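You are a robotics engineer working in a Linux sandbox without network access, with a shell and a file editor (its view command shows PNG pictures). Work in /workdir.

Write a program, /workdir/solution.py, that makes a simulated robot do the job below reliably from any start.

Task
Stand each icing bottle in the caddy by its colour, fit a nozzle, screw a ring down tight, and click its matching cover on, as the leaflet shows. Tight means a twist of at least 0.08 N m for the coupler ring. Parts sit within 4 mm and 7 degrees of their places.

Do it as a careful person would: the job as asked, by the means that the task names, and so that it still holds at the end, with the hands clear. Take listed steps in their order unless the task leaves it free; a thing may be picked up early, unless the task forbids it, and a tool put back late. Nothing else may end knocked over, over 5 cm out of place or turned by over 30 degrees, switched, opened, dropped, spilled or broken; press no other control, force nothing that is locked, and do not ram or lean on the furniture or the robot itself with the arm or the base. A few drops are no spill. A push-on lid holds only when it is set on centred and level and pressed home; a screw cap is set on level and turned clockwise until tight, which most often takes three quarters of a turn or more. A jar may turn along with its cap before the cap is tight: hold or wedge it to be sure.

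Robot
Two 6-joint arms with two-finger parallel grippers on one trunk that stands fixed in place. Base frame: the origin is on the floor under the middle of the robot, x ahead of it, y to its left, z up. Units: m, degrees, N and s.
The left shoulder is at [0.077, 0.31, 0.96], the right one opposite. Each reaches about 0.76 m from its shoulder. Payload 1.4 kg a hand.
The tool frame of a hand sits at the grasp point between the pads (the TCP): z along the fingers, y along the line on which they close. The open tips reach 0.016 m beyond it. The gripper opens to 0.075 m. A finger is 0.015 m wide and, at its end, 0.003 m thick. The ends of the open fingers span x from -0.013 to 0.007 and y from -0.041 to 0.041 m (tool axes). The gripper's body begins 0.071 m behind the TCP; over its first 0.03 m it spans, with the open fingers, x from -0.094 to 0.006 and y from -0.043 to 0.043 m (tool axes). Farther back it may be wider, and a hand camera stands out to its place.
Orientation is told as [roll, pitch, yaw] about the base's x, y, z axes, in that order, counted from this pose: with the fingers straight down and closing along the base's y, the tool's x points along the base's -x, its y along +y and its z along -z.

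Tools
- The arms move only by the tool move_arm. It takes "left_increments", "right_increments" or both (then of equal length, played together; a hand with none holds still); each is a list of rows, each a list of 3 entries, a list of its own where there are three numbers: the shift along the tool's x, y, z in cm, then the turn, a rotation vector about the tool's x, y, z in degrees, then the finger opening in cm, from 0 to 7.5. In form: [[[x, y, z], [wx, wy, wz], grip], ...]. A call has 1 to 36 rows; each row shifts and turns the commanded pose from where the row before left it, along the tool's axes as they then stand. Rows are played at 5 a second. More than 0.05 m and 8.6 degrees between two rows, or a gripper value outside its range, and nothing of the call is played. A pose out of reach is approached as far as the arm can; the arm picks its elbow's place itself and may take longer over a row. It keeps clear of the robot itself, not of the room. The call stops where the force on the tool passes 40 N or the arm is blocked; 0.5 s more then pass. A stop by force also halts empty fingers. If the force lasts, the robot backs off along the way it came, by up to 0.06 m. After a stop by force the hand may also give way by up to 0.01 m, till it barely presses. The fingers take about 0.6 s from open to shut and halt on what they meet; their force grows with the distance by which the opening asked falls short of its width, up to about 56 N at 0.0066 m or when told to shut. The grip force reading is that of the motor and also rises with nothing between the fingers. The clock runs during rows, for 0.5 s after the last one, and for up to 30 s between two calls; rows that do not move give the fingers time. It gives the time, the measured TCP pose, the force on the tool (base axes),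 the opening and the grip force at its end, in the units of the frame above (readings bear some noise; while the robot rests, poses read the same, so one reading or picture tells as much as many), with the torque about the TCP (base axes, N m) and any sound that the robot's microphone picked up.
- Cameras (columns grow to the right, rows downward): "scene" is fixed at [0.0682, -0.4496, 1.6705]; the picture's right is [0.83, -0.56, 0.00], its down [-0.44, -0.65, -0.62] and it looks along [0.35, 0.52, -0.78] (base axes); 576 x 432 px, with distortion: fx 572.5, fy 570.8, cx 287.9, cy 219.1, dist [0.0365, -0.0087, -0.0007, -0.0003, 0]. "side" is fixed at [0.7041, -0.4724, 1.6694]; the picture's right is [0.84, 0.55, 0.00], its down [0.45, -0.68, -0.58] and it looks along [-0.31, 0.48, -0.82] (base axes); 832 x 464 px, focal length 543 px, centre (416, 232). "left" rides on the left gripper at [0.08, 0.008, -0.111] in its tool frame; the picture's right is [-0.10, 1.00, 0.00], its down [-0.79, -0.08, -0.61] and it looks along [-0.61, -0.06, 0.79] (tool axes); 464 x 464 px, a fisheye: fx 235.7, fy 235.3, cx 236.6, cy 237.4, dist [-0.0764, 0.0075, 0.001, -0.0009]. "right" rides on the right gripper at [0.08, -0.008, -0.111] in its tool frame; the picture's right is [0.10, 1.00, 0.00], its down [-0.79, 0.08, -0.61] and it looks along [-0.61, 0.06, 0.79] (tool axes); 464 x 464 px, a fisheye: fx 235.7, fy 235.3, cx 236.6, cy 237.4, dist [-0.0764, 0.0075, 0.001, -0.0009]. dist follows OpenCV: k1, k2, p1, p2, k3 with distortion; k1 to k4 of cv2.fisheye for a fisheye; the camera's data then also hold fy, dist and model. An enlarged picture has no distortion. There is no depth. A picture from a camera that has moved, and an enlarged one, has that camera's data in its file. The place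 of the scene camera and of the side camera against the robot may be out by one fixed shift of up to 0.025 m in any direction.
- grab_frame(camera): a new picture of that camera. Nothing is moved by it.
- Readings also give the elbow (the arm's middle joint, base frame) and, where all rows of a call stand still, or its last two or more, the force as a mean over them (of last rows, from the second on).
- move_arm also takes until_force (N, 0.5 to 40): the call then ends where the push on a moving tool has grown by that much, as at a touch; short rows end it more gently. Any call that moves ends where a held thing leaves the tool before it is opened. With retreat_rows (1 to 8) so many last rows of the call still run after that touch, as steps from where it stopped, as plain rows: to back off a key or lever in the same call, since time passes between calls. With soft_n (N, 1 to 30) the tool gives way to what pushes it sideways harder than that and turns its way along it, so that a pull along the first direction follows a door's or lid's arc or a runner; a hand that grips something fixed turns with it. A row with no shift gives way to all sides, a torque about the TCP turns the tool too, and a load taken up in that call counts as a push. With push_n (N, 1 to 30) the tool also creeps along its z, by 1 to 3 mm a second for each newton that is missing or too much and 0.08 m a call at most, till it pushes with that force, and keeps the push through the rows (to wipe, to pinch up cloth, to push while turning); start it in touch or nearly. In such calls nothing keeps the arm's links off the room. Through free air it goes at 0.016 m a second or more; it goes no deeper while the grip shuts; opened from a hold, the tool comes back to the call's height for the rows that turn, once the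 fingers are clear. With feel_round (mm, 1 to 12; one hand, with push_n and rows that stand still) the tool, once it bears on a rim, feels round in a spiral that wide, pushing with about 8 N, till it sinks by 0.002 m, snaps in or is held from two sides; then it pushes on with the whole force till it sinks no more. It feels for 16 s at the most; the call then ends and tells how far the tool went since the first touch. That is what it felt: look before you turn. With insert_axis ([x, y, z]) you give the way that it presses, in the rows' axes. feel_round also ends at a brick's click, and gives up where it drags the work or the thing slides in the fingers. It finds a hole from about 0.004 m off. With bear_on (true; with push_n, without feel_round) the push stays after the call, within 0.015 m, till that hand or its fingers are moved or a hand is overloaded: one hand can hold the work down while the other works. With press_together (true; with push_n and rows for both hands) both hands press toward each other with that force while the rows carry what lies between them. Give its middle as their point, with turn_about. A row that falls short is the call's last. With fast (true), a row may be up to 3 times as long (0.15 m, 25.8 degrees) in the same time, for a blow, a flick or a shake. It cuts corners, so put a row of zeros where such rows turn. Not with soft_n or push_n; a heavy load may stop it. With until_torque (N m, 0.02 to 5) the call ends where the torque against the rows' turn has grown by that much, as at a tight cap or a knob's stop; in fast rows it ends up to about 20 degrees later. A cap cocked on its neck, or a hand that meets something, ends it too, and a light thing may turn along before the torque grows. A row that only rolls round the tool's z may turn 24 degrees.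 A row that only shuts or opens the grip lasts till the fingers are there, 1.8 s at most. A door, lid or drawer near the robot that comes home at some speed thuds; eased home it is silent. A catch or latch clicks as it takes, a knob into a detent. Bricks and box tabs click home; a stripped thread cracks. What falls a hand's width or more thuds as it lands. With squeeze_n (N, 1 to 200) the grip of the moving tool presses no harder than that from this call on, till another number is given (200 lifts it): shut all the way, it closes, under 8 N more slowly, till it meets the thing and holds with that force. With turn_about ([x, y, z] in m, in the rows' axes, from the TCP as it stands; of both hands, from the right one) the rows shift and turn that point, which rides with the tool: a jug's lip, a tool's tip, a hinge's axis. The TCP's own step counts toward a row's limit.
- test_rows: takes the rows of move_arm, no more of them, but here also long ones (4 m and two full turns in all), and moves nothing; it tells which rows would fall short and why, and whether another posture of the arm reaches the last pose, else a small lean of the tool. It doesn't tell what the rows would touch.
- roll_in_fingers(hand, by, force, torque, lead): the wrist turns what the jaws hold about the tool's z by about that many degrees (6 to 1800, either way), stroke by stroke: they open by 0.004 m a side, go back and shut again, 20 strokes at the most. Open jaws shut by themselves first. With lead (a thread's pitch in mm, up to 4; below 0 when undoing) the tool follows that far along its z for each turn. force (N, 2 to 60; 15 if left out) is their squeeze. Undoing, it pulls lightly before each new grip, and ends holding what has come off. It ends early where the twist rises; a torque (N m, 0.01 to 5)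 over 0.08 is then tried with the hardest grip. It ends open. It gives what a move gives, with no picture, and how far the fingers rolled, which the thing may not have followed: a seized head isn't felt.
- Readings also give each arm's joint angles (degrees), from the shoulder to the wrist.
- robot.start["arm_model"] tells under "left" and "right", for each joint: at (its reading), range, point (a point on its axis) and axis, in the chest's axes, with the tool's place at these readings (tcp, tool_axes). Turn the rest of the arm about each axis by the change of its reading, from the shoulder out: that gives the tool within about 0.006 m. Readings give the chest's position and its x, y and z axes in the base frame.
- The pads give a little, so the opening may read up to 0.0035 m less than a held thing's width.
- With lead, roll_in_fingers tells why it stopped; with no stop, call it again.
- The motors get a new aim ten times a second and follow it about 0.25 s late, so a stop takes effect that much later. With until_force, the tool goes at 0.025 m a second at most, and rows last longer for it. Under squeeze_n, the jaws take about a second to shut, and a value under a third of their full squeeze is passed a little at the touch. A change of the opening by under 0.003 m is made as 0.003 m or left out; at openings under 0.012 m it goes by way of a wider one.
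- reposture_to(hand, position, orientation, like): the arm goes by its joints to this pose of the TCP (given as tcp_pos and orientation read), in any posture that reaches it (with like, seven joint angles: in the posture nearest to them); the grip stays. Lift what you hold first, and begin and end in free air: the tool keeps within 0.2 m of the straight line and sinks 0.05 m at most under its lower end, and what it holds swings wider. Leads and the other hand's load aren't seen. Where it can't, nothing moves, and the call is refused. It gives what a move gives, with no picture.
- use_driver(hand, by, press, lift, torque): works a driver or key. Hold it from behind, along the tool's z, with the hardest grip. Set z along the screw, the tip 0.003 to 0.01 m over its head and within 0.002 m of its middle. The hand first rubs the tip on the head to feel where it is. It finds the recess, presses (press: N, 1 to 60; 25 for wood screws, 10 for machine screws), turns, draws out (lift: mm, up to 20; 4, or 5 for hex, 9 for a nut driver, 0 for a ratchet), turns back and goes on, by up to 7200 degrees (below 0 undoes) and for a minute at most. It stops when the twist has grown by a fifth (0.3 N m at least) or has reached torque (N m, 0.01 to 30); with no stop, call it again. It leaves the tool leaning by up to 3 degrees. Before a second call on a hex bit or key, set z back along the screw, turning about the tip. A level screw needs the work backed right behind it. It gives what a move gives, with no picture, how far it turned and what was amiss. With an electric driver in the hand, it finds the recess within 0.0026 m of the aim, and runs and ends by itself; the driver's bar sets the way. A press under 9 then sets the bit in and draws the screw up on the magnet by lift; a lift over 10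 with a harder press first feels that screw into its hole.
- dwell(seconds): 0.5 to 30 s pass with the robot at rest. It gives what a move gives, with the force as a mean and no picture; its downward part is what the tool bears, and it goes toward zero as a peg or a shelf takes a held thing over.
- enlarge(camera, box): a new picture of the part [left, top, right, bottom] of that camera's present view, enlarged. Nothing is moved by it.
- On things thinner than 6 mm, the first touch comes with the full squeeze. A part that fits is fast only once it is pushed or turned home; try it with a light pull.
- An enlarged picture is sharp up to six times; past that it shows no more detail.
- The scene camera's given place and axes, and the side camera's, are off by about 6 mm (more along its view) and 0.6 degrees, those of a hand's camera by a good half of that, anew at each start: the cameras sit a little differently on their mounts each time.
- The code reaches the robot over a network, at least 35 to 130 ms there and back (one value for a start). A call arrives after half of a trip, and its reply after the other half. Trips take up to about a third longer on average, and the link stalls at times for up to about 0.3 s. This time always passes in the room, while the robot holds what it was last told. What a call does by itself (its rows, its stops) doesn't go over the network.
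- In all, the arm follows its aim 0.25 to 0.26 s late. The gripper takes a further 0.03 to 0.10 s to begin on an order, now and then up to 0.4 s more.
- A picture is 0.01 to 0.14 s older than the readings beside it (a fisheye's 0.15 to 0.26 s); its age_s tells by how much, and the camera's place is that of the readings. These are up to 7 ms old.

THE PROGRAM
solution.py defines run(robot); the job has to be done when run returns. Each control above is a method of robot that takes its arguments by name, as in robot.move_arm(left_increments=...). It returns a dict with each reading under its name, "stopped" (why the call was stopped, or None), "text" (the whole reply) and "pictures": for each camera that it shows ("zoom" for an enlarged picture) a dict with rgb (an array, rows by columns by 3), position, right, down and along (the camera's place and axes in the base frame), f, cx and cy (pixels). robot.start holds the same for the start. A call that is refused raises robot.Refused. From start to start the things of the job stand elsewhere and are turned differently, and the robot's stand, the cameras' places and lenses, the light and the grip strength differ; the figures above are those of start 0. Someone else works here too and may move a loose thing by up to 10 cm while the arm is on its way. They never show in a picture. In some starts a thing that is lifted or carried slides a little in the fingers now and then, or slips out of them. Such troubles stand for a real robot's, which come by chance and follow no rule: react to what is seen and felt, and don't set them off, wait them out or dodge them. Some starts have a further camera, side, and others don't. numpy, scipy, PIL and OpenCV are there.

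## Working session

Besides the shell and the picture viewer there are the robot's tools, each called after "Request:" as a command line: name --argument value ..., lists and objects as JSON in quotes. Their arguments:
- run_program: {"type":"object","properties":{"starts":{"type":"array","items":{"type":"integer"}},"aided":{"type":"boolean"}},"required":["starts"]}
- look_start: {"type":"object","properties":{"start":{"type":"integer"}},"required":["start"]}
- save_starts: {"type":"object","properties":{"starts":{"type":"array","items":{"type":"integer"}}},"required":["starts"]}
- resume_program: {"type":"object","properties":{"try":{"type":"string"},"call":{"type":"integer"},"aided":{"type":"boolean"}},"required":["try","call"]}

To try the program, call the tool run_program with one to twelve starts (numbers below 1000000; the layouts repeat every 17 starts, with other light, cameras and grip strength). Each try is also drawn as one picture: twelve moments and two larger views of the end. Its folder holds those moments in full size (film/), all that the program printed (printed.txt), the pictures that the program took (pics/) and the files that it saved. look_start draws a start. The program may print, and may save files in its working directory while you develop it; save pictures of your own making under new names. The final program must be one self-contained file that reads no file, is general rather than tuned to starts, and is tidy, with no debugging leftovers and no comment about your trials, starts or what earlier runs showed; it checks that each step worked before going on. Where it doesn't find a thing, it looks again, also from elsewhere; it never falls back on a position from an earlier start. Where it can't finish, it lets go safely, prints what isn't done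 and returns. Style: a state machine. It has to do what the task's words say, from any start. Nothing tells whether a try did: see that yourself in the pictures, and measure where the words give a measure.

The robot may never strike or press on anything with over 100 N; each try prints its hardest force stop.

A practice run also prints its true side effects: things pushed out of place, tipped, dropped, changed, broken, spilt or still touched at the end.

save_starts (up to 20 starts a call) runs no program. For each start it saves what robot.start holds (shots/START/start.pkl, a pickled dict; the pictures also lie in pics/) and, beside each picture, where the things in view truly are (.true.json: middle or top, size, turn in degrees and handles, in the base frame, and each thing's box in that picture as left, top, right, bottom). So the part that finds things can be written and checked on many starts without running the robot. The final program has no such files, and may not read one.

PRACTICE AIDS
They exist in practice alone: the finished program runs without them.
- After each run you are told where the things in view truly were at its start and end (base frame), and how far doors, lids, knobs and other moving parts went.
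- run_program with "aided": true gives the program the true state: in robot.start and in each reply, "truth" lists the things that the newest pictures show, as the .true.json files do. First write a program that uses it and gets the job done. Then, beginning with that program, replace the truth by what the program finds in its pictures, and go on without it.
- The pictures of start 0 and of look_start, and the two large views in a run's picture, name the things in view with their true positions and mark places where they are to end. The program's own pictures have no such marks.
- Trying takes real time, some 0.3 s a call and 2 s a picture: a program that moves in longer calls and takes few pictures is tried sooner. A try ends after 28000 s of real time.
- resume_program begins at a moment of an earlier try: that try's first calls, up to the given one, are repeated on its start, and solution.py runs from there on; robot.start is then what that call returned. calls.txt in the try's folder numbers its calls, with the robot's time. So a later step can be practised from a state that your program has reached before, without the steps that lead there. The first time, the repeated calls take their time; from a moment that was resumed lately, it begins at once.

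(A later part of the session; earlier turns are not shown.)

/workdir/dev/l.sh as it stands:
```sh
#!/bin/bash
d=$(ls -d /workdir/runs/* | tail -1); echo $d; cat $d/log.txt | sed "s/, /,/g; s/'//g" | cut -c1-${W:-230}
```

```bash
cd /workdir; dev/l.sh | awk '/BOTTLE.*#|^#2[0-9] /{f=1} f' | grep -v -E "COVER|Fingers" | head -130
```

```text
#20 t25.1 l n1  [374.1,394.4,865.1] F [4.9,1.0,-0.6] T [0.02,0.0,0.05] o 59.9 0.1  
#21 t26.0 l n1  [374.7,394.7,865.4] F [-2.9,-0.3,0.4] T [-0.01,0.01,-0.01] o 59.9 0.0  
#22 t27.8 l n6  [375.6,395.7,794.7] F [-1.4,-0.3,2.3] T [0.0,0.08,-0.01] o 59.9 0.0  
#23 t28.6 l n1  [374.8,395.3,792.3] F [0.3,0.4,2.4] T [-0.02,0.08,0.0] o 59.9 0.0  
#24 t29.5 l n1  [374.3,394.9,792.0] F [-3.4,-1.2,1.6] T [0.03,0.0,0.0] o 59.9 0.1  
#25 t30.4 l n1  [375.5,395.2,792.6] F [-3.3,-1.2,1.3] T [-0.02,-0.02,0.01] o 59.9 0.1  
#26 t31.3 l n1  [374.9,394.3,791.3] F [-4.2,-1.5,0.7] T [0.01,-0.06,-0.03] o 59.9 0.1  
#27 t32.1 l n1  [375.7,395.2,791.6] F [-4.0,-1.8,1.5] T [-0.01,-0.07,0.01] o 59.9 0.0  
   see#28 BOTTLE q0.97 sh0.88 n215 d [-0.2,-0.1,0.6] [0.1,0.3,0.0] at [378.5,396.0,740.6] lean 0.3 
#29 t33.1 l n1  [376.0,395.2,791.2] F [-3.4,-1.0,1.7] T [0.02,-0.06,0.0] o 59.9 0.1  
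#30 t34.0 l n1  [375.5,394.6,790.8] F [4.3,1.1,-1.7] T [0.02,0.04,0.03] o 59.9 0.1  
#31 t34.9 l n1  [373.4,394.0,790.0] F [4.5,1.0,-1.9] T [-0.06,0.01,-0.04] o 59.9 0.1  
#32 t35.7 l n1  [375.3,395.8,791.7] F [-2.2,-0.8,-0.9] T [0.01,-0.05,0.05] o 59.9 0.0  
#33 t36.5 l n1  [375.7,395.4,791.7] F [-0.7,-0.8,-1.1] T [0.01,-0.02,0.02] o 59.9 0.0  
#34 t39.5 l n4 {squeeze_n: 15} [375.5,395.3,791.5] F [-0.1,0.6,0.2] T [0.0,0.03,0.0] o 36.6 13.7  
#35 t42.2 l n10  [374.5,394.1,890.1] F [0.5,0.9,-3.0] T [0.01,-0.06,0.0] o 36.6 13.0  
   see#36 BOTTLE q1.00 sh0.61 n146 d [2.8,0.8,-2.9] [-0.2,1.2,-0.0] at [379.6,395.4,835.6] lean 1.5 
held [9.0,0.0,53.7] [90.2,-139.2,-12.7]
#37 t45.8 l n14  [411.9,-9.6,896.7] F [-7.3,6.6,-1.9] T [-0.07,-0.06,0.03] o 36.6 13.2  
#38 t47.0 l n3  [412.6,-7.5,849.6] F [-4.4,2.7,-0.4] T [0.03,-0.01,0.06] o 36.6 13.4  
   see#39 CADDY q0.88 sh0.71 n197 d [0.1,0.0,0.5] [-0.1,0.2,0.2] at [420.9,86.9,740.5] lean 0.3 
   see#39 BOTTLE hidden
   see#39 BOTTLE q0.78 sh0.58 n73 d [-0.6,0.3,0.4] [0.1,-0.1,-0.1] at [417.3,-10.4,795.4] lean 0.3 
   see#39 RING q0.73 sh0.95 n56 d [0.5,-1.7,-1.8] [-0.2,-0.1,0.2] at [260.0,-152.3,742.2] lean 0.2 
   see#39 RING q0.80 sh0.95 n56 d [-0.3,-1.1,-0.6] [0.0,-0.2,-0.0] at [309.1,-162.4,743.4] lean 0.2 
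   see#39 RING q0.75 sh1.00 n57 d [-0.1,-0.6,0.1] [0.1,-0.2,-0.0] at [359.1,-172.7,744.1] lean 0.2 
   see#40 BOTTLE q0.93 sh0.61 n154 d [0.2,-0.0,-0.1] [0.1,0.0,0.2] at [417.6,-10.4,795.1] lean 0.3 
#41 t48.3 l n1  [414.7,-7.8,835.1] F [-2.2,1.1,2.1] T [0.06,0.03,0.03] o 36.6 12.8  
#42 t49.2 l n1  [414.2,-8.3,828.9] F [0.1,-0.5,1.3] T [0.05,0.06,0.05] o 36.6 12.8  
#43 t50.0 l n1  [414.1,-8.3,827.7] F [0.0,0.3,0.7] T [0.0,0.0,0.0] o 36.6 13.0  
   see#44 CADDY q0.88 sh0.67 n209 d [-0.4,-0.2,0.1] [-0.0,0.2,0.0] at [420.4,86.9,740.1] lean 0.2 
   see#44 BOTTLE hidden
   see#44 BOTTLE q0.82 sh0.59 n74 d [-0.3,0.1,0.1] [-0.0,0.0,-0.2] at [419.1,-11.3,773.9] lean 0.0 
   see#44 RING q0.81 sh0.89 n54 d [-0.5,-1.2,-1.2] [-0.2,-0.0,-0.0] at [259.2,-151.8,742.8] lean 0.3 
   see#44 RING q0.86 sh0.92 n56 d [-0.2,0.0,0.3] [-0.2,0.0,-0.0] at [309.3,-161.4,744.3] lean 0.2 
   see#44 RING q0.80 sh1.00 n59 d [-0.1,-0.4,0.1] [0.0,-0.0,-0.0] at [359.1,-172.6,744.2] lean 0.1 
#45 t51.9 l n5  [413.4,-8.1,802.0] F [-0.2,0.1,1.3] T [0.07,0.03,-0.01] o 36.6 12.7  
#46 t53.8 l n6  [414.4,-8.3,799.9] F [-2.2,2.2,10.6] T [0.26,0.0,0.04] o 36.6 13.5  
   TRUTH {name: bottle caddy,centre: [0.421,0.087,0.754],size: [0.266,0.08,0.028],yaw: -91.0,tilt: 0,foot_top_z: [0.74,0.768]}
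   TRUTH {name: blue icing bottle,centre: [0.419,-0.01,0.795],size: [0.038,0.038,0.094],yaw: -95.0,tilt: 0,foot_top_z: [0.748,0.842]}
#48 t55.3 l n3  [413.1,-7.7,794.5] F [-1.6,2.8,1.5] T [0.08,0.04,0.0] o 59.6 0.0  
#49 t57.1 l n6  [413.1,-8.9,863.1] F [-0.5,0.1,-1.9] T [-0.04,0.01,0.02] o 59.6 0.1  
   see#50 BOTTLE q0.83 sh0.69 n166 d [-1.7,0.5,6.6] [0.3,0.1,0.0] at [417.5,-11.1,750.6] lean 0.3 
   TRUTH {name: bottle caddy,centre: [0.421,0.087,0.754],size: [0.266,0.08,0.028],yaw: -91.0,tilt: 0,foot_top_z: [0.74,0.768]}
   TRUTH {name: blue icing bottle,centre: [0.418,-0.01,0.795],size: [0.038,0.038,0.094],yaw: -95.0,tilt: 0,foot_top_z: [0.748,0.842]}
#52 t60.1 l n10  [297.3,253.9,939.6] F [3.3,-1.1,0.8] T [0.06,-0.07,0.08] o 59.6 0.0  
CHECKPOINT bottle 52
#53 t62.4 r n8  [367.6,-125.3,846.7] F [-4.3,-2.7,-0.2] T [0.01,-0.08,-0.13] o 40.0 0.0  
#54 t63.6 r n3  [366.1,-125.7,807.5] F [0.3,-1.4,2.5] T [-0.06,0.04,-0.03] o 40.0 0.1  
   see#55 NOZZLE q0.42 sh1.00 n243 d [0.5,1.5,-1.9] [0.1,-0.7,0.0] at [370.7,-121.4,742.1] lean 0.7 REJECT
#56 t64.7 r n1  [366.8,-125.5,806.9] F [-3.5,-2.0,0.4] T [-0.03,0.0,-0.06] o 40.0 0.1  
#57 t65.6 r n1  [367.1,-123.2,808.1] F [-3.7,-2.3,0.2] T [-0.02,-0.07,-0.07] o 40.0 0.0  
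#58 t66.4 r n1  [366.2,-123.2,807.2] F [-3.3,-2.6,0.0] T [0.06,-0.07,-0.06] o 40.0 0.0  
#59 t67.3 r n1  [366.2,-123.9,807.0] F [0.3,0.9,1.9] T [0.02,0.03,-0.06] o 40.0 0.0  
#60 t68.7 r n4  [366.2,-124.3,770.3] F [0.8,-0.1,1.6] T [0.0,0.03,0.04] o 40.0 0.0  
#61 t69.5 r n1  [365.6,-124.7,765.9] F [-2.1,-1.2,3.2] T [0.01,0.05,0.02] o 40.0 0.0  
#62 t70.3 r n1  [365.6,-124.5,763.5] F [-0.8,-1.7,1.5] T [0.01,0.11,0.02] o 40.0 0.0  
#63 t71.2 r n1  [365.6,-124.5,763.5] F [-0.8,-1.1,1.4] T [-0.05,0.07,-0.01] o 40.0 0.1  
#64 t72.0 r n1  [366.7,-124.4,764.0] F [-2.5,-1.1,1.1] T [0.02,0.01,-0.01] o 40.0 0.1  
#65 t72.8 r n1  [366.3,-124.4,764.1] F [1.6,0.2,0.8] T [0.01,0.06,0.0] o 40.0 0.1  
   see#66 NOZZLE q0.53 sh1.00 n243 d [2.3,1.3,-2.0] [0.7,-0.7,0.0] at [372.5,-121.5,742.0] lean 1.0 
#67 t74.0 r n1  [365.7,-124.6,765.2] F [-0.1,-0.5,1.5] T [-0.01,0.03,0.0] o 40.0 0.1  
#68 t74.8 r n1  [365.6,-124.7,764.5] F [-1.3,-1.4,2.4] T [0.03,0.05,0.08] o 40.0 0.1  
#69 t75.7 r n1  [366.3,-124.9,764.5] F [2.1,-0.4,0.2] T [0.02,0.11,0.03] o 40.0 0.1  
#70 t79.0 r n4 {squeeze_n: 8} [367.9,-124.3,765.0] F [-0.4,-0.5,1.3] T [0.02,0.02,-0.03] o 16.6 6.8  
#71 t81.6 r n10  [367.0,-123.6,864.0] F [-0.5,-0.7,-3.3] T [0.07,-0.04,0.03] o 16.6 7.3  
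   see#72 NOZZLE q0.39 sh0.77 n186 d [-0.7,-0.4,3.0] [2.0,0.6,0.0] at [368.4,-122.0,846.0] lean 2.1 REJECT
held [3.1,0.6,21.0] [149.6,-83.5,-19.9]
CHECKPOINT nozzle_held 72
#73 t83.8 r n6  [415.7,-13.4,886.0] F [-6.9,-5.5,-1.6] T [0.01,-0.07,-0.02] o 16.6 7.1  
   see#74 BOTTLE q0.54 sh0.68 n61 d [0.6,1.3,-0.2] [0.1,-0.2,0.0] at [418.7,-10.1,749.5] lean 0.4 REJECT
   see#74 RING hidden
   see#74 RING hidden
   see#74 RING hidden
   see#74 RING q0.87 sh0.73 n46 d [1.8,-0.3,-3.7] [0.1,0.2,0.1] at [410.8,-183.3,740.3] lean 0.2 
   see#75 NOZZLE q0.77 sh0.63 n129 d [-2.6,-2.5,4.7] [5.8,-7.1,0.1] at [416.3,-13.0,870.4] lean 9.2 
   see#75 BOTTLE q0.81 sh0.68 n171 d [0.3,0.9,-0.4] [-0.2,-0.1,-0.0] at [418.3,-10.7,749.3] lean 0.0 
#76 t85.2 r n1  [417.7,-11.3,873.6] F [0.4,1.5,1.3] T [-0.06,-0.01,-0.06] o 16.6 7.2  
#77 t86.2 r n1  [418.8,-12.5,868.7] F [-9.7,-7.4,-0.6] T [0.03,-0.09,-0.02] o 16.6 7.1  
#78 t87.2 r n1  [419.7,-11.9,866.8] F [-10.0,-7.1,-2.0] T [-0.01,-0.09,-0.12] o 16.6 7.0  
#79 t88.0 r n1  [419.5,-11.6,867.9] F [-9.4,-6.4,-0.6] T [-0.01,-0.09,-0.02] o 16.6 6.7  
#80 t88.9 r n1  [419.2,-9.6,867.7] F [-9.1,-8.4,-1.8] T [0.01,-0.04,0.07] o 16.6 7.9  
   see#81 NOZZLE q0.74 sh0.68 n165 d [-0.9,-0.8,1.6] [0.6,-0.7,0.0] at [417.8,-10.7,852.5] lean 1.0 
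   see#81 BOTTLE q0.97 sh0.56 n185 d [0.5,1.4,-0.4] [-0.1,0.3,-0.0] at [418.4,-9.7,749.4] lean 0.3 
#82 t89.9 r n1  [418.8,-10.3,865.2] F [-8.6,-7.5,-2.0] T [0.05,-0.02,0.05] o 16.6 7.4  
#83 t90.8 r n1  [418.7,-9.8,864.6] F [-7.0,-5.4,-1.6] T [0.05,-0.02,0.03] o 16.6 7.2  
#84 t91.6 r n1  [418.7,-9.7,864.6] F [-5.6,-5.7,-1.4] T [0.0,-0.02,0.02] o 16.6 7.3  
#85 t92.4 r n1  [419.6,-10.4,865.1] F [-7.2,-6.8,-1.7] T [0.05,-0.08,0.0] o 16.6 7.7  
#86 t93.2 r n1  [419.3,-9.9,865.1] F [-6.9,-5.9,-1.7] T [0.03,-0.03,0.01] o 16.6 7.0  
#87 t95.1 r n6  [419.0,-10.0,850.8] F [-0.3,-0.6,2.5] T [0.01,0.02,0.04] o 16.6 7.4  
   see#88 NOZZLE q0.38 sh0.76 n184 d [0.2,0.2,-0.2] [0.2,-0.0,-0.5] at [417.9,-10.7,834.9] lean 0.2 REJECT
#89 t96.9 r n5  [418.4,-10.3,848.5] F [-0.3,-0.8,7.3] T [0.04,0.01,0.0] o 16.6 7.3  
   see#90 NOZZLE q0.14 sh0.74 n180 d [0.0,0.0,-0.0] [0.0,-0.0,-0.0] at [417.1,-11.4,832.9] lean 0.2 REJECT
   TRUTH {name: piping nozzle,centre: [0.417,-0.01,0.848],size: [0.02,0.02,0.032],yaw: -88.0,tilt: 0,foot_top_z: [0.832,0.864]}
   TRUTH {name: blue icing bottle,centre: [0.418,-0.01,0.795],size: [0.038,0.038,0.094],yaw: -96.0,tilt: 0,foot_top_z: [0.748,0.842]}
#92 t99.0 r n3  [418.5,-10.5,849.5] F [0.2,0.8,1.1] T [-0.01,-0.01,0.0] o 40.0 0.0  
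#93 t100.7 r n5  [418.0,-9.4,898.1] F [0.3,0.2,-1.8] T [0.03,0.01,0.05] o 40.0 0.0  
   see#94 NOZZLE q0.58 sh1.00 n184 d [-0.3,0.5,5.2] [2.3,-3.4,-0.0] at [418.8,-9.9,836.1] lean 4.1 
   see#94 BOTTLE q0.95 sh0.57 n147 d [-0.1,0.9,-0.2] [-0.1,0.1,-0.0] at [417.9,-10.2,749.2] lean 0.3 
   TRUTH {name: piping nozzle,centre: [0.418,-0.011,0.848],size: [0.02,0.02,0.032],yaw: -88.0,tilt: 0,foot_top_z: [0.832,0.864]}
   TRUTH {name: blue icing bottle,centre: [0.418,-0.011,0.795],size: [0.038,0.038,0.094],yaw: -96.0,tilt: 0,foot_top_z: [0.748,0.842]}
CHECKPOINT nozzle 95
#96 t103.0 r n6  [354.1,-150.4,891.1] F [5.4,2.6,0.4] T [0.0,0.07,0.07] o 40.0 0.2  
#97 t104.2 r n3  [354.8,-175.6,832.9] F [-2.7,1.1,2.3] T [-0.09,0.06,-0.1] o 44.8 0.0  
#98 t105.5 r n3  [356.1,-174.5,793.0] F [-0.8,-0.3,3.2] T [-0.02,0.05,0.0] o 44.8 0.0  
   see#99 RING q0.69 sh1.00 n429 d [-0.4,0.0,-1.0] [0.1,0.8,-0.0] at [358.7,-172.2,743.0] lean 0.8 
#100 t106.7 r n1  [355.1,-174.0,791.4] F [2.0,1.7,1.1] T [-0.05,0.06,-0.07] o 44.8 0.1  
#101 t107.7 r n2  [354.5,-173.8,770.3] F [1.9,0.2,1.6] T [-0.05,0.06,0.02] o 44.8 0.1  
#102 t108.5 r n1  [355.1,-173.6,765.3] F [-0.9,0.1,2.7] T [-0.04,0.07,0.01] o 44.8 0.1  
#103 t109.3 r n1  [354.9,-173.8,764.5] F [0.7,-0.4,2.4] T [-0.01,0.08,-0.01] o 44.8 0.1  
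   see#104 RING q0.61 sh1.00 n429 d [-0.1,-0.2,0.2] [0.3,0.1,0.0] at [359.0,-172.4,744.2] lean 0.3 
#105 t112.0 r n4 {squeeze_n: 15} [354.8,-173.7,764.2] F [-0.4,-0.4,2.8] T [0.0,0.02,-0.03] o 28.5 9.8  
#106 t115.0 r n12  [354.4,-172.5,891.7] F [0.1,-0.2,-2.4] T [0.06,-0.06,0.01] o 28.5 10.1  
   see#107 RING q0.52 sh0.78 n336 d [-0.1,0.2,-0.1] [-0.3,-0.4,-0.0] at [358.7,-170.9,871.5] lean 0.4 
held [0.9,0.2,20.7] [150.2,-83.4,-19.5]
#108 t117.4 r n7  [414.8,-15.1,889.0] F [-5.6,-5.5,-0.4] T [0.01,-0.07,-0.03] o 28.5 10.7  
   see#109 BOTTLE q0.93 sh0.51 n45 d [0.9,-0.7,-0.5] [-0.2,-0.2,-0.0] at [419.0,-11.8,749.1] lean 0.2 
   see#109 RING hidden
   see#109 RING hidden
   see#109 RING q0.68 sh0.73 n80 d [-0.1,-0.2,0.1] [-0.0,0.2,0.0] at [417.8,-12.0,869.1] lean 0.3 
   see#109 RING q0.91 sh0.75 n47 d [1.0,-1.0,-3.0] [-0.1,0.1,-0.0] at [410.0,-184.1,741.0] lean 0.1 
   see#110 RING q0.55 sh0.78 n315 d [-0.4,-0.3,0.5] [0.0,-0.2,-0.0] at [417.5,-12.2,869.8] lean 0.5 
   see#110 NOZZLE q0.46 sh0.50 n103 d [-1.1,-0.5,1.3] [0.1,-0.1,0.0] at [417.8,-11.2,836.2] lean 4.0 
#111 t118.7 r n1  [415.1,-12.9,887.9] F [-6.3,-4.6,-0.6] T [0.02,-0.06,0.0] o 28.5 9.8  
#112 t119.5 r n1  [414.5,-13.9,886.9] F [0.3,0.6,0.9] T [0.0,-0.01,0.0] o 28.5 9.9  
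CHECKPOINT ring_held 112
```

```bash
cd /workdir; ls; ls runs dev src; wc -l src/*.py dev/*.py
```

```text
dev
pics
runs
shots
solution.py
src
start0
view
dev:
build.py
cam0.py
chk1.py
debug.py
e1.py
e2.py
e3.py
edge0.py
fing1.py
fing2.py
fit1.py
fit2.py
fit3.py
fit4.py
fit5.py
l.sh
lib0.py
m.py
mont.py
p1.py
poses1.pkl
summ.py
t1.py
v1.py
x.py
zpose.pkl

runs:
002_start0
003_start1
004_start1
005_start1
006_start1
007_start1
008_start1

src:
a_base.py
b_vision.py
c_filter.py
d_arm.py
e_world.py
  151 src/a_base.py
  345 src/b_vision.py
  124 src/c_filter.py
  126 src/d_arm.py
   46 src/e_world.py
    6 dev/build.py
   19 dev/cam0.py
   29 dev/chk1.py
   35 dev/debug.py
   24 dev/e1.py
   25 dev/e2.py
   21 dev/e3.py
   47 dev/edge0.py
   21 dev/fing1.py
   44 dev/fing2.py
   55 dev/fit1.py
    9 dev/fit2.py
   36 dev/fit3.py
   15 dev/fit4.py
   50 dev/fit5.py
   75 dev/lib0.py
   12 dev/m.py
   17 dev/mont.py
   37 dev/p1.py
   16 dev/summ.py
   21 dev/t1.py
   11 dev/v1.py
   51 dev/x.py
 1468 total
```

```bash
cd /workdir; cat src/a_base.py src/b_vision.py
```

```text
import numpy as np
import cv2
from scipy.spatial.transform import Rotation

MM = 1e-3
DEG = np.pi / 180
UP = np.array([0.0, 0.0, 1.0])
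TABLE_Z = 0.740
TRAY_Z = 0.744
FINGERS_DOWN = np.diag([-1.0, 1.0, -1.0])


# ---------------------------------------------------------------- geometry

def rot(vector):
    return cv2.Rodrigues(np.asarray(vector, float))[0]


def rotvec(matrix):
    return Rotation.from_matrix(matrix).as_rotvec()


def unit(v):
    v = np.asarray(v, float)
    return v / (np.linalg.norm(v, axis=-1, keepdims=True) + 1e-12)


def skew(v):
    return np.array([[0, -v[2], v[1]], [v[2], 0, -v[0]], [-v[1], v[0], 0]])


def wrap(angle):
    return (angle + np.pi) % (2 * np.pi) - np.pi


def heading(v):
    return np.arctan2(v[1], v[0])


def flat(angle):
    return np.array([np.cos(angle), np.sin(angle), 0.0])


def angle_between(a, b):
    return np.arctan2(np.linalg.norm(np.cross(a, b)), a @ b)


def turn_onto(a, b):
    """The smallest rotation that takes direction a to direction b."""
    return rot(unit(np.cross(a, b)) * angle_between(a, b))


def attitude(yaw, tilt):
    """Tool axes with a level closing line and the fingers leaning out towards yaw."""
    return rot([0, 0, yaw]) @ rot([0, -tilt, 0]) @ FINGERS_DOWN


class Pose:
    """A rigid placement: origin p and axes R."""

    def __init__(self, p=(0, 0, 0), R=None):
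        self.p = np.array(p, float)
        self.R = np.eye(3) if R is None else np.array(R, float)

    def __matmul__(self, other):
        return Pose(self.p + self.R @ other.p, self.R @ other.R)

    def inverse(self):
        return Pose(-self.R.T @ self.p, self.R.T)

    def apply(self, points):
        return np.asarray(points) @ self.R.T + self.p

    def local(self, points):
        return (np.asarray(points) - self.p) @ self.R

    def shifted(self, shift):
        return Pose(self.p + shift, self.R)

    def nudged(self, twist):
        """Shifted by twist[:3] and turned about its own origin by twist[3:]."""
        return Pose(self.p + twist[:3], rot(twist[3:]) @ self.R)

    def turned(self, vector, centre):
        turn = rot(vector)
        return Pose(centre + turn @ (self.p - centre), turn @ self.R)

    def twist_to(self, other):
        return np.r_[other.p - self.p, rotvec(other.R @ self.R.T)]

    @property
    def axis(self):
        return self.R[:, 2]


def twist_map(origin, point, axes=np.eye(3)):
    """Maps a twist about origin, given in those axes, to a base-axes twist about point."""
    return np.block([[axes, -skew(point - origin) @ axes], [np.zeros((3, 3)), axes]])


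class Chain:
    """One arm's kinematics, from the robot's own arm model."""

    JOINTS = [0, 1, 3, 4, 5, 6]
    LINK_MASS = np.array([0.1, 1.5, 1.0, 0.45, 0.4, 0.6])

    def __init__(self, model, chest):
        pick = self.JOINTS
        self.points = np.array(model["point"])[pick] + chest
        self.axes = unit(np.array(model["axis"])[pick])
        self.zero = np.array(model["at"])[pick] * DEG
        self.low, self.high = np.array(model["range"])[pick].T * DEG
        self.tool = Pose(np.array(model["tcp"]) + chest,
                         Rotation.from_matrix(np.array(model["tool_axes"]).T).as_matrix())
        self.base = self.points[0]

    def forward(self, q):
        """The tool's pose, and each joint's point and axis."""
        R, t = np.eye(3), np.zeros(3)
        points, axes = np.empty((6, 3)), np.empty((6, 3))
        for i in range(6):
            points[i], axes[i] = R @ self.points[i] + t, R @ self.axes[i]
            R = R @ rot(self.axes[i] * (q[i] - self.zero[i]))
            t = points[i] - R @ self.points[i]
        return Pose(t, R) @ self.tool, points, axes

    def solve(self, goal, q):
        """Joint angles near q that give this pose, or None."""
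        q = np.array(q, float)
        for _ in range(25):
            tool, points, axes = self.forward(q)
            miss = tool.twist_to(goal)
            if np.abs(miss).max() < 2e-5:
                return q
            J = np.vstack([np.cross(axes, tool.p - points).T, axes.T])
            step = J.T @ np.linalg.solve(J @ J.T + 1e-5 * np.eye(6), miss)
            q += step * min(1.0, 0.5 / np.abs(step).max())
            q[2] = max(q[2], 16 * DEG)
        return None

    def margin(self, q):
        """How far the posture is from a joint's end or a stretched elbow."""
        if q is None:
            return -1.0
        return min((q - self.low).min(), (self.high - q).min(), q[2] - 26 * DEG)

    def weight_torque(self, q):
        tool, points, axes = self.forward(q)
        middles = (points + np.vstack([points[1:], tool.p])) / 2
        weights = -9.81 * self.LINK_MASS[:, None] * UP
        return np.array([axes[i] @ np.cross(middles[i:] - points[i], weights[i:]).sum(0) for i in range(6)])


# ---------------------------------------------------------------- pictures

class Picture:
    """One picture with its lens; points are given in the camera's own axes."""

    def __init__(self, data):
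        self.rgb = data["rgb"]
        self.size = np.array(self.rgb.shape[1::-1])
        self.focal = np.array([data["f"], data.get("fy", data["f"])], float)
        self.centre = np.array([data["cx"], data["cy"]], float) - 0.5
        self.lens = data.get("model")
        self.dist = np.array(data.get("dist", np.zeros(5)), float)
        axes = np.array([data["right"], data["down"], data["along"]], float).T
        self.given = Pose(data["position"], Rotation.from_matrix(axes).as_matrix())
        self.soft = cv2.GaussianBlur(self.rgb.astype(np.float32), (0, 0), 0.7 if self.lens else 1.0)

    def project(self, points):
        xy, z, k = points[..., :2], points[..., 2:], self.dist
        if self.lens == "fisheye":
            r = np.linalg.norm(xy, axis=-1, keepdims=True) + 1e-12
            a = np.minimum(np.arctan2(r, z), 1.5)
            u = xy / r * a * (1 + a**2 * (k[0] + a**2 * (k[1] + a**2 * (k[2] + a**2 * k[3]))))
        else:
            u = xy / np.maximum(z, 1e-3)
            r2 = np.minimum((u * u).sum(-1, keepdims=True), 2.0)
            u = u * (1 + r2 * (k[0] + r2 * k[1]))
        return u * self.focal + self.centre

    def rays(self, pixels):
        u = (np.asarray(pixels, float) - self.centre) / self.focal
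        seen = np.linalg.norm(u, axis=-1, keepdims=True) + 1e-12
        a, k = seen, self.dist
        for _ in range(8):
            a = seen / (1 + a**2 * (k[0] + a**2 * k[1]))
        if self.lens == "fisheye":
            return np.concatenate([u / seen * np.sin(a), np.cos(a)], -1)
        return unit(np.concatenate([u / seen * a, np.ones_like(a)], -1))

    def shows(self, pixels, border=3):
        inside = ((pixels > border) & (pixels < self.size - 1 - border)).all(-1)
        if self.lens == "fisheye":
            inside &= np.linalg.norm(pixels - self.centre, axis=-1) < self.size[0] / 2 - border
        return inside

    def sample(self, pixels):
        grid = np.asarray(pixels, np.float32).reshape(len(pixels), -1, 2)
        out = cv2.remap(self.soft, grid[..., 0], grid[..., 1], cv2.INTER_CUBIC, borderMode=cv2.BORDER_REPLICATE)
        return out.reshape(np.shape(pixels)[:-1] + (3,))


# ---------------------------------------------------------------- shapes

ANY, LIGHT, DARK, TINT = range(4)     # what marks an edge; LIGHT and DARK tell of its inner side


class Edges:
    """Points on a shape's visible edges, each with a tangent, a step to the inner side and a cue."""

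    def __init__(self, points, tangents, inward, cues):
        self.points, self.tangents, self.inward, self.cues = points, tangents, inward, cues

    @staticmethod
    def join(parts):
        return Edges(*(np.concatenate([getattr(e, name) for e in parts])
                       for name in ("points", "tangents", "inward", "cues")))

    @staticmethod
    def circle(centre, radius, cue, gap):
        a = np.linspace(0, 2 * np.pi, max(16, int(2 * np.pi * radius / gap)), endpoint=False)
        out = np.c_[np.cos(a), np.sin(a), 0 * a]
        return Edges(centre + radius * out, np.cross(UP, out), -out, np.full(len(a), cue))

    @staticmethod
    def line(a, b, inward, cue, gap):
        a, b = np.asarray(a, float), np.asarray(b, float)
        n = max(2, int(np.linalg.norm(b - a) / gap))
        share = (np.arange(n)[:, None] + 0.5) / n
        return Edges(a + share * (b - a), np.tile(unit(b - a), (n, 1)), np.tile(inward, (n, 1)), np.full(n, cue))

    def only(self, keep):
        return Edges(self.points[keep], self.tangents[keep], self.inward[keep], self.cues[keep])


class Lathe:
    """A round part about its z axis, with its foot at the origin. All figures are in mm.

    outline and bore are (radius, height) pairs; rims are (radius, height, cue) creases or colour
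    borders; walls are (radius, height, radius, height, cue) stretches that show as silhouettes.
    """

    STEPS = np.r_[np.arange(1, 12), np.arange(12, 110, 2)] * MM

    def __init__(self, outline, rims, walls, bore=None):
        self.outline = np.array(outline) * MM
        self.bore = None if bore is None else np.array(bore) * MM
        self.rims = [(r * MM, z * MM, cue) for r, z, cue in rims]
        self.walls = [(*(np.array(wall[:4]) * MM), wall[4]) for wall in walls]
        self.radius, self.height = self.outline.max(0)
        self.middle = UP * self.height / 2
        self.span = np.hypot(self.radius, self.height / 2)

    def hides(self, points, eye, grow):
        """Which points the part hides from the eye."""
        sight = unit(eye - points)
        ahead = np.maximum(((self.middle - points) * sight).sum(1) - self.span, 0)
        near = np.linalg.norm(np.cross(self.middle - points, sight), axis=1) < self.span + abs(grow)
        way = points[near, None] + sight[near, None] * (ahead[near, None] + self.STEPS)[..., None]
        r, z = np.hypot(way[..., 0], way[..., 1]), way[..., 2]
        solid = (z > -grow) & (z < self.height + grow) & (r < np.interp(z, *self.outline.T[::-1]) + grow)
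        if self.bore is not None:
            solid &= r > np.interp(z, *self.bore.T[::-1]) - grow
        hidden = np.zeros(len(points), bool)
        hidden[near] = solid.any(1)
        return hidden

    def edges(self, eye, gap):
        parts = [Edges.circle(UP * z, r, cue, gap) for r, z, cue in self.rims]
        for r0, z0, r1, z1, cue in self.walls:
            cosine = (r0 + (r0 - r1) / (z1 - z0) * (z0 - eye[2])) / (np.hypot(*eye[:2]) + 1e-9)
            if abs(cosine) < 0.97:
                for side in (1, -1):
                    out = flat(heading(eye) + side * np.arccos(cosine))
                    parts.append(Edges.line(out * r0 + UP * z0, out * r1 + UP * z1, -out, cue, gap))
        edges = Edges.join(parts)
        return edges.only(~self.hides(edges.points, eye, -0.15 * MM))


def box_hides(points, eye, normals, offsets):
    """Which points the convex solid {normals . x <= offsets} hides from the eye."""
    start = offsets - normals @ eye
    pace = (points - eye) @ normals.T
    with np.errstate(divide="ignore", invalid="ignore"):
        share = start / pace
    enter = np.where(pace < 0, share, 0).max(1)
    leave = np.where(pace >= 0, share, 1).min(1)
    return enter < np.minimum(leave, 1)


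class Caddy:
    """The wooden block, with its foot's middle at the origin and its holes along x."""

    HALF = np.array([133, 40]) * MM
    HEIGHT, FLOOR = 28 * MM, 4 * MM
    HOLES = (np.arange(4) - 1.5) * 66 * MM
    HOLE_RADIUS = 21 * MM
    TAG_Y, TAG_HALF = -31 * MM, np.array([18, 6]) * MM
    middle, span, height = UP * HEIGHT, 0.14, HEIGHT

    def hides(self, points, eye, grow):
        normals = np.array([[1, 0, 0], [-1, 0, 0], [0, 1, 0], [0, -1, 0], [0, 0, 1.0]])
        return box_hides(points, eye, normals, np.r_[np.repeat(self.HALF, 2), self.HEIGHT] + grow)

    def frame(self, centre, half, trim, cue, gap):
        lines = []
        for k in range(4):
            out, along = flat(k * np.pi / 2), flat((k + 1) * np.pi / 2)
            middle, reach = centre + out * half[k % 2], along * (half[1 - k % 2] - trim)
            lines.append(Edges.line(middle - reach, middle + reach, -out, cue, gap))
        return lines

    def edges(self, eye, gap):
        gap *= 2
        parts = self.frame(self.middle, self.HALF, 6 * MM, ANY, gap * 1.5)
        for x in self.HOLES:
            parts.append(Edges.circle(np.array([x, 0, self.HEIGHT]), self.HOLE_RADIUS, ANY, gap))
            parts += self.frame(np.array([x, self.TAG_Y, self.HEIGHT]), self.TAG_HALF, MM, TINT, gap * 0.7)
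        return Edges.join(parts)


class Fingers:
    """The gripper as its own camera sees it, in the tool frame."""

    OUTER = np.array([[6, 3.4, 13], [6, 5.7, 0], [6, 7.5, -10], [6, 15.7, -30], [6, 23.9, -50]]) * MM
    INNER = np.array([[-8.2, 0.1, 12], [-18.5, 0.1, 0], [-34.5, 1.6, -15], [-46.8, 2.3, -30]]) * MM
    middle, span = np.zeros(3), 0.07

    def __init__(self, opening):
        self.half = opening / 2

    def hides(self, points, eye, grow):
        hidden = box_hides(points, eye, np.array([[1, 0, 0], [0, 1, 0], [0, -1, 0], [0, 0, 1.0]]),
                           np.array([10, 28, 28, -56]) * MM + [grow, self.half, self.half, grow])
        for side in (1, -1):
            normals = np.array([[1, 0, 0], [0, 0, 1], [0, -side, 0], [0, side, 0.33], [-1, 0, 0.97]])
            offsets = np.array([6.5 * MM, 16 * MM, -self.half, self.half + 7.5 * MM, 19.5 * MM])
            hidden |= box_hides(points, eye, normals, offsets + grow)
        return hidden

    def edges(self, eye, gap):
        parts = []
        for side in (1, -1):
            for corners, inward in ((self.OUTER, [0, -side, 0]), (self.INNER, [1, 0, 0])):
                corners = corners * [1, side, 1] + [0, side * self.half, 0]
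                parts += [Edges.line(a, b, inward, ANY, gap) for a, b in zip(corners, corners[1:])]
        return Edges.join(parts)


BOTTLE = Lathe(
    outline=[(19, 0), (19, 61), (17, 66), (10.5, 71), (10.5, 81), (7.4, 81.1), (5.6, 94)],
    rims=[(19, 56, TINT), (4.5, 94, TINT), (18.7, 0.6, ANY)],
    walls=[(19, 3, 19, 54, ANY)])
NOZZLE = Lathe(
    outline=[(10, 0), (10, 0.8), (8.8, 0.9), (8.8, 6), (2.8, 32)],
    rims=[(9.95, 0.4, LIGHT), (2.85, 32, LIGHT), (2.1, 32, DARK)],
    walls=[(8.8, 6, 3.0, 31, ANY)])
RING = Lathe(
    outline=[(14.5, 0), (14.5, 14.5), (13.8, 14.6), (13.8, 16)],
    bore=[(12, 0), (12, 14), (9.1, 14.1), (9.1, 16)],
    rims=[(9.1, 16, DARK), (14.45, 0, ANY), (13.8, 16, LIGHT)],
    walls=[(14.55, 1, 14.55, 14, ANY)])
COVER = Lathe(
    outline=[(8.5, 0), (8.4, 18), (7, 20)],
    rims=[(8.45, 0, TINT), (7.9, 19.3, TINT)],
    walls=[(8.5, 1, 8.4, 17, TINT)])
CADDY = Caddy()


# ---------------------------------------------------------------- fitting shapes to pictures

def edge_strength(step, colour, cues):
    """How well a colour step towards the inner side fits each cue, relative to the brightness there."""
    level = np.linalg.norm(colour, axis=-1) + 25
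    light = (step * unit(colour)).sum(-1)
    tint = np.sqrt(np.maximum((step * step).sum(-1) - light**2, 0))
    cues = cues.reshape((-1,) + (1,) * (light.ndim - 1))
    light = np.select([cues == LIGHT, cues == DARK, cues == TINT],
                      [np.maximum(light, 0), np.maximum(-light, 0), 0.3 * np.abs(light)], np.abs(light))
    return np.hypot(light, tint * np.where((cues == LIGHT) | (cues == DARK), light > 0, 2.5)) / level


class View:
    """A picture together with its camera's pose and the solids that may block the sight."""

    def __init__(self, picture, camera, blockers=()):
        self.picture, self.camera, self.blockers = picture, camera, blockers

    def project(self, points):
        return self.picture.project(self.camera.local(points))

    def pixel_size(self, point):
        return np.linalg.norm(point - self.camera.p) / self.picture.focal[0]

    def clear(self, points):
        """Which points lie in the picture with nothing before them."""
        keep = self.picture.shows(self.project(points))
        grow = 0.6 * MM + 1.5 * self.pixel_size(points.mean(0))
        for shape, pose in self.blockers:
            if keep.any():
                keep[keep] = ~shape.hides(pose.local(points[keep]), pose.local(self.camera.p), grow)
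        return keep

    def outline(self, shape, pose, spacing=3.0):
        """Visible edge points with their pixels, inward normals and cues, and the share not hidden."""
        gap = max(spacing * self.pixel_size(pose.apply(shape.middle)), 0.5 * MM)
        edges = shape.edges(pose.local(self.camera.p), gap)
        keep = self.clear(pose.apply(edges.points))
        edges = edges.only(keep)
        points = pose.apply(edges.points)
        pixels = self.project(points)
        along = unit(self.project(points + 1e-4 * edges.tangents @ pose.R.T) - pixels)
        normals = along[:, ::-1] * [-1, 1]
        inner = self.project(points + 1e-4 * edges.inward @ pose.R.T) - pixels
        normals *= np.where((inner * normals).sum(1) < 0, -1, 1)[:, None]
        return points, pixels, normals, edges.cues, keep.mean()

    def nearest_edges(self, pixels, normals, cues, reach):
        """The distance along each normal to the likeliest edge, and that edge's strength."""
        steps = np.arange(-reach - 1, reach + 1.01, 0.5)
        line = pixels[:, None] + normals[:, None] * steps[:, None]
        side = normals[:, None, ::-1] * [-1, 1]
        colours = sum(self.picture.sample(line + k * side) for k in (-1, 0, 1)) / 3
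        change = colours[:, 2:] - colours[:, :-2]
        strength = edge_strength(change, (colours[:, 2:] + colours[:, :-2]) / 2, cues)
        peak = (strength[:, 1:-1] >= strength[:, 2:]) & (strength[:, 1:-1] > strength[:, :-2])
        appeal = np.where(peak, np.sqrt(strength[:, 1:-1]), 0) * np.exp(-0.7 * (steps[2:-2] / reach) ** 2)
        rows, best = np.arange(len(pixels)), appeal.argmax(1) + 1
        found = np.where(appeal.max(1) > 0, strength[rows, best], 0)
        size = np.linalg.norm(change, axis=2)
        best = np.clip(best + np.stack([size[rows, best + k] for k in (-1, 0, 1)]).argmax(0) - 1, 1, len(steps) - 4)
        a, b, c = (size[rows, best + k] for k in (-1, 0, 1))
        fine = np.clip(0.5 * (a - c) / np.minimum(a - 2 * b + c, -1e-6), -1, 1)
        return steps[best + 1] + 0.5 * fine, found

    def slide(self, pixels, normals, cues, reach, step):
        """How well the outline matches at each shift of a square of shifts."""
        shifts = np.arange(-reach, reach + 1e-6, step)
        grid = np.stack(np.meshgrid(shifts, shifts), -1)
        keep = np.linspace(0, len(pixels) - 1, min(len(pixels), 160)).astype(int)
        places = pixels[keep, None, None] + grid
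        across = normals[keep, None, None] * max(0.7, step * 0.6)
        inner, outer = self.picture.sample(places + across), self.picture.sample(places - across)
        strength = edge_strength(inner - outer, (inner + outer) / 2, cues[keep])
        return grid, (strength / (strength + 0.12)).mean(0)

    def fit(self, shape, pose, spread):
        """Fits the shape's pose to the picture, given the covariance of the twist about its middle."""
        centre = pose.apply(shape.middle)
        start = Pose(centre, pose.R)
        to_foot = Pose(-shape.middle)
        points, pixels, normals, cues, _ = self.outline(shape, pose)
        if len(points) < 12:
            return None
        twist = np.zeros(6)
        anchor = points.mean(0)
        lens = self.slopes(anchor[None])[0] @ twist_map(centre, anchor)[:3]
        doubt = lens @ spread @ lens.T + np.eye(2)
        reach = min(3.5 * np.sqrt(np.linalg.eigvalsh(doubt)[-1]), 90.0)
        step = max(1.0, reach / 30)
        grid, match = self.slide(pixels, normals, cues, reach, step)
        match = match - 0.004 * ((grid @ np.linalg.inv(doubt)) * grid).sum(-1)
        shift = grid[np.unravel_index(match.argmax(), match.shape)]
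        twist = spread @ lens.T @ np.linalg.solve(doubt, shift)
        scale = 1.0 if self.picture.lens else 1.7
        for reach in np.array([4, 3.5, 3, 2, 2, 1.5]) * scale:
            now = start.nudged(twist)
            points, pixels, normals, cues, share = self.outline(shape, now @ to_foot)
            if len(points) < 12:
                return None
            misses, strength = self.nearest_edges(pixels, normals, cues, reach)
            pull = np.einsum("ni,nij->nj", normals, self.slopes(points))
            J = np.c_[pull, np.cross(points - now.p, pull)]
            wanted = misses + J @ twist
            trust = np.clip((strength - 0.012) / 0.04, 0, 1) / (0.6 * scale) ** 2
            for _ in range(4):
                left = wanted - J @ twist
                weights = trust / (1 + (left / (0.3 * reach)) ** 2) ** 2
                info, evidence = J.T @ (J * weights[:, None]), J.T @ (weights * wanted)
                twist = spread @ np.linalg.solve(np.eye(6) + info @ spread, evidence)
        agree = (np.abs(wanted - J @ twist) < 0.6 * scale) & (strength > 0.025)
        return Fit(start.nudged(twist) @ to_foot, twist, info, evidence, agree.mean(), share, len(points))

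    def slopes(self, points):
        """Pixels moved per metre that the points move along each base axis."""
        pixels = self.project(points)
        return np.stack([(self.project(points + 1e-5 * e) - pixels) / 1e-5 for e in np.eye(3)], -1)


class Fit:
    """A fitted pose, with what the picture tells of its twist and how many edge points agree."""

    def __init__(self, pose, twist, info, evidence, quality, share, count):
        self.pose, self.twist, self.info, self.evidence = pose, twist, info, evidence
        self.quality, self.share, self.count = quality, share, count
```

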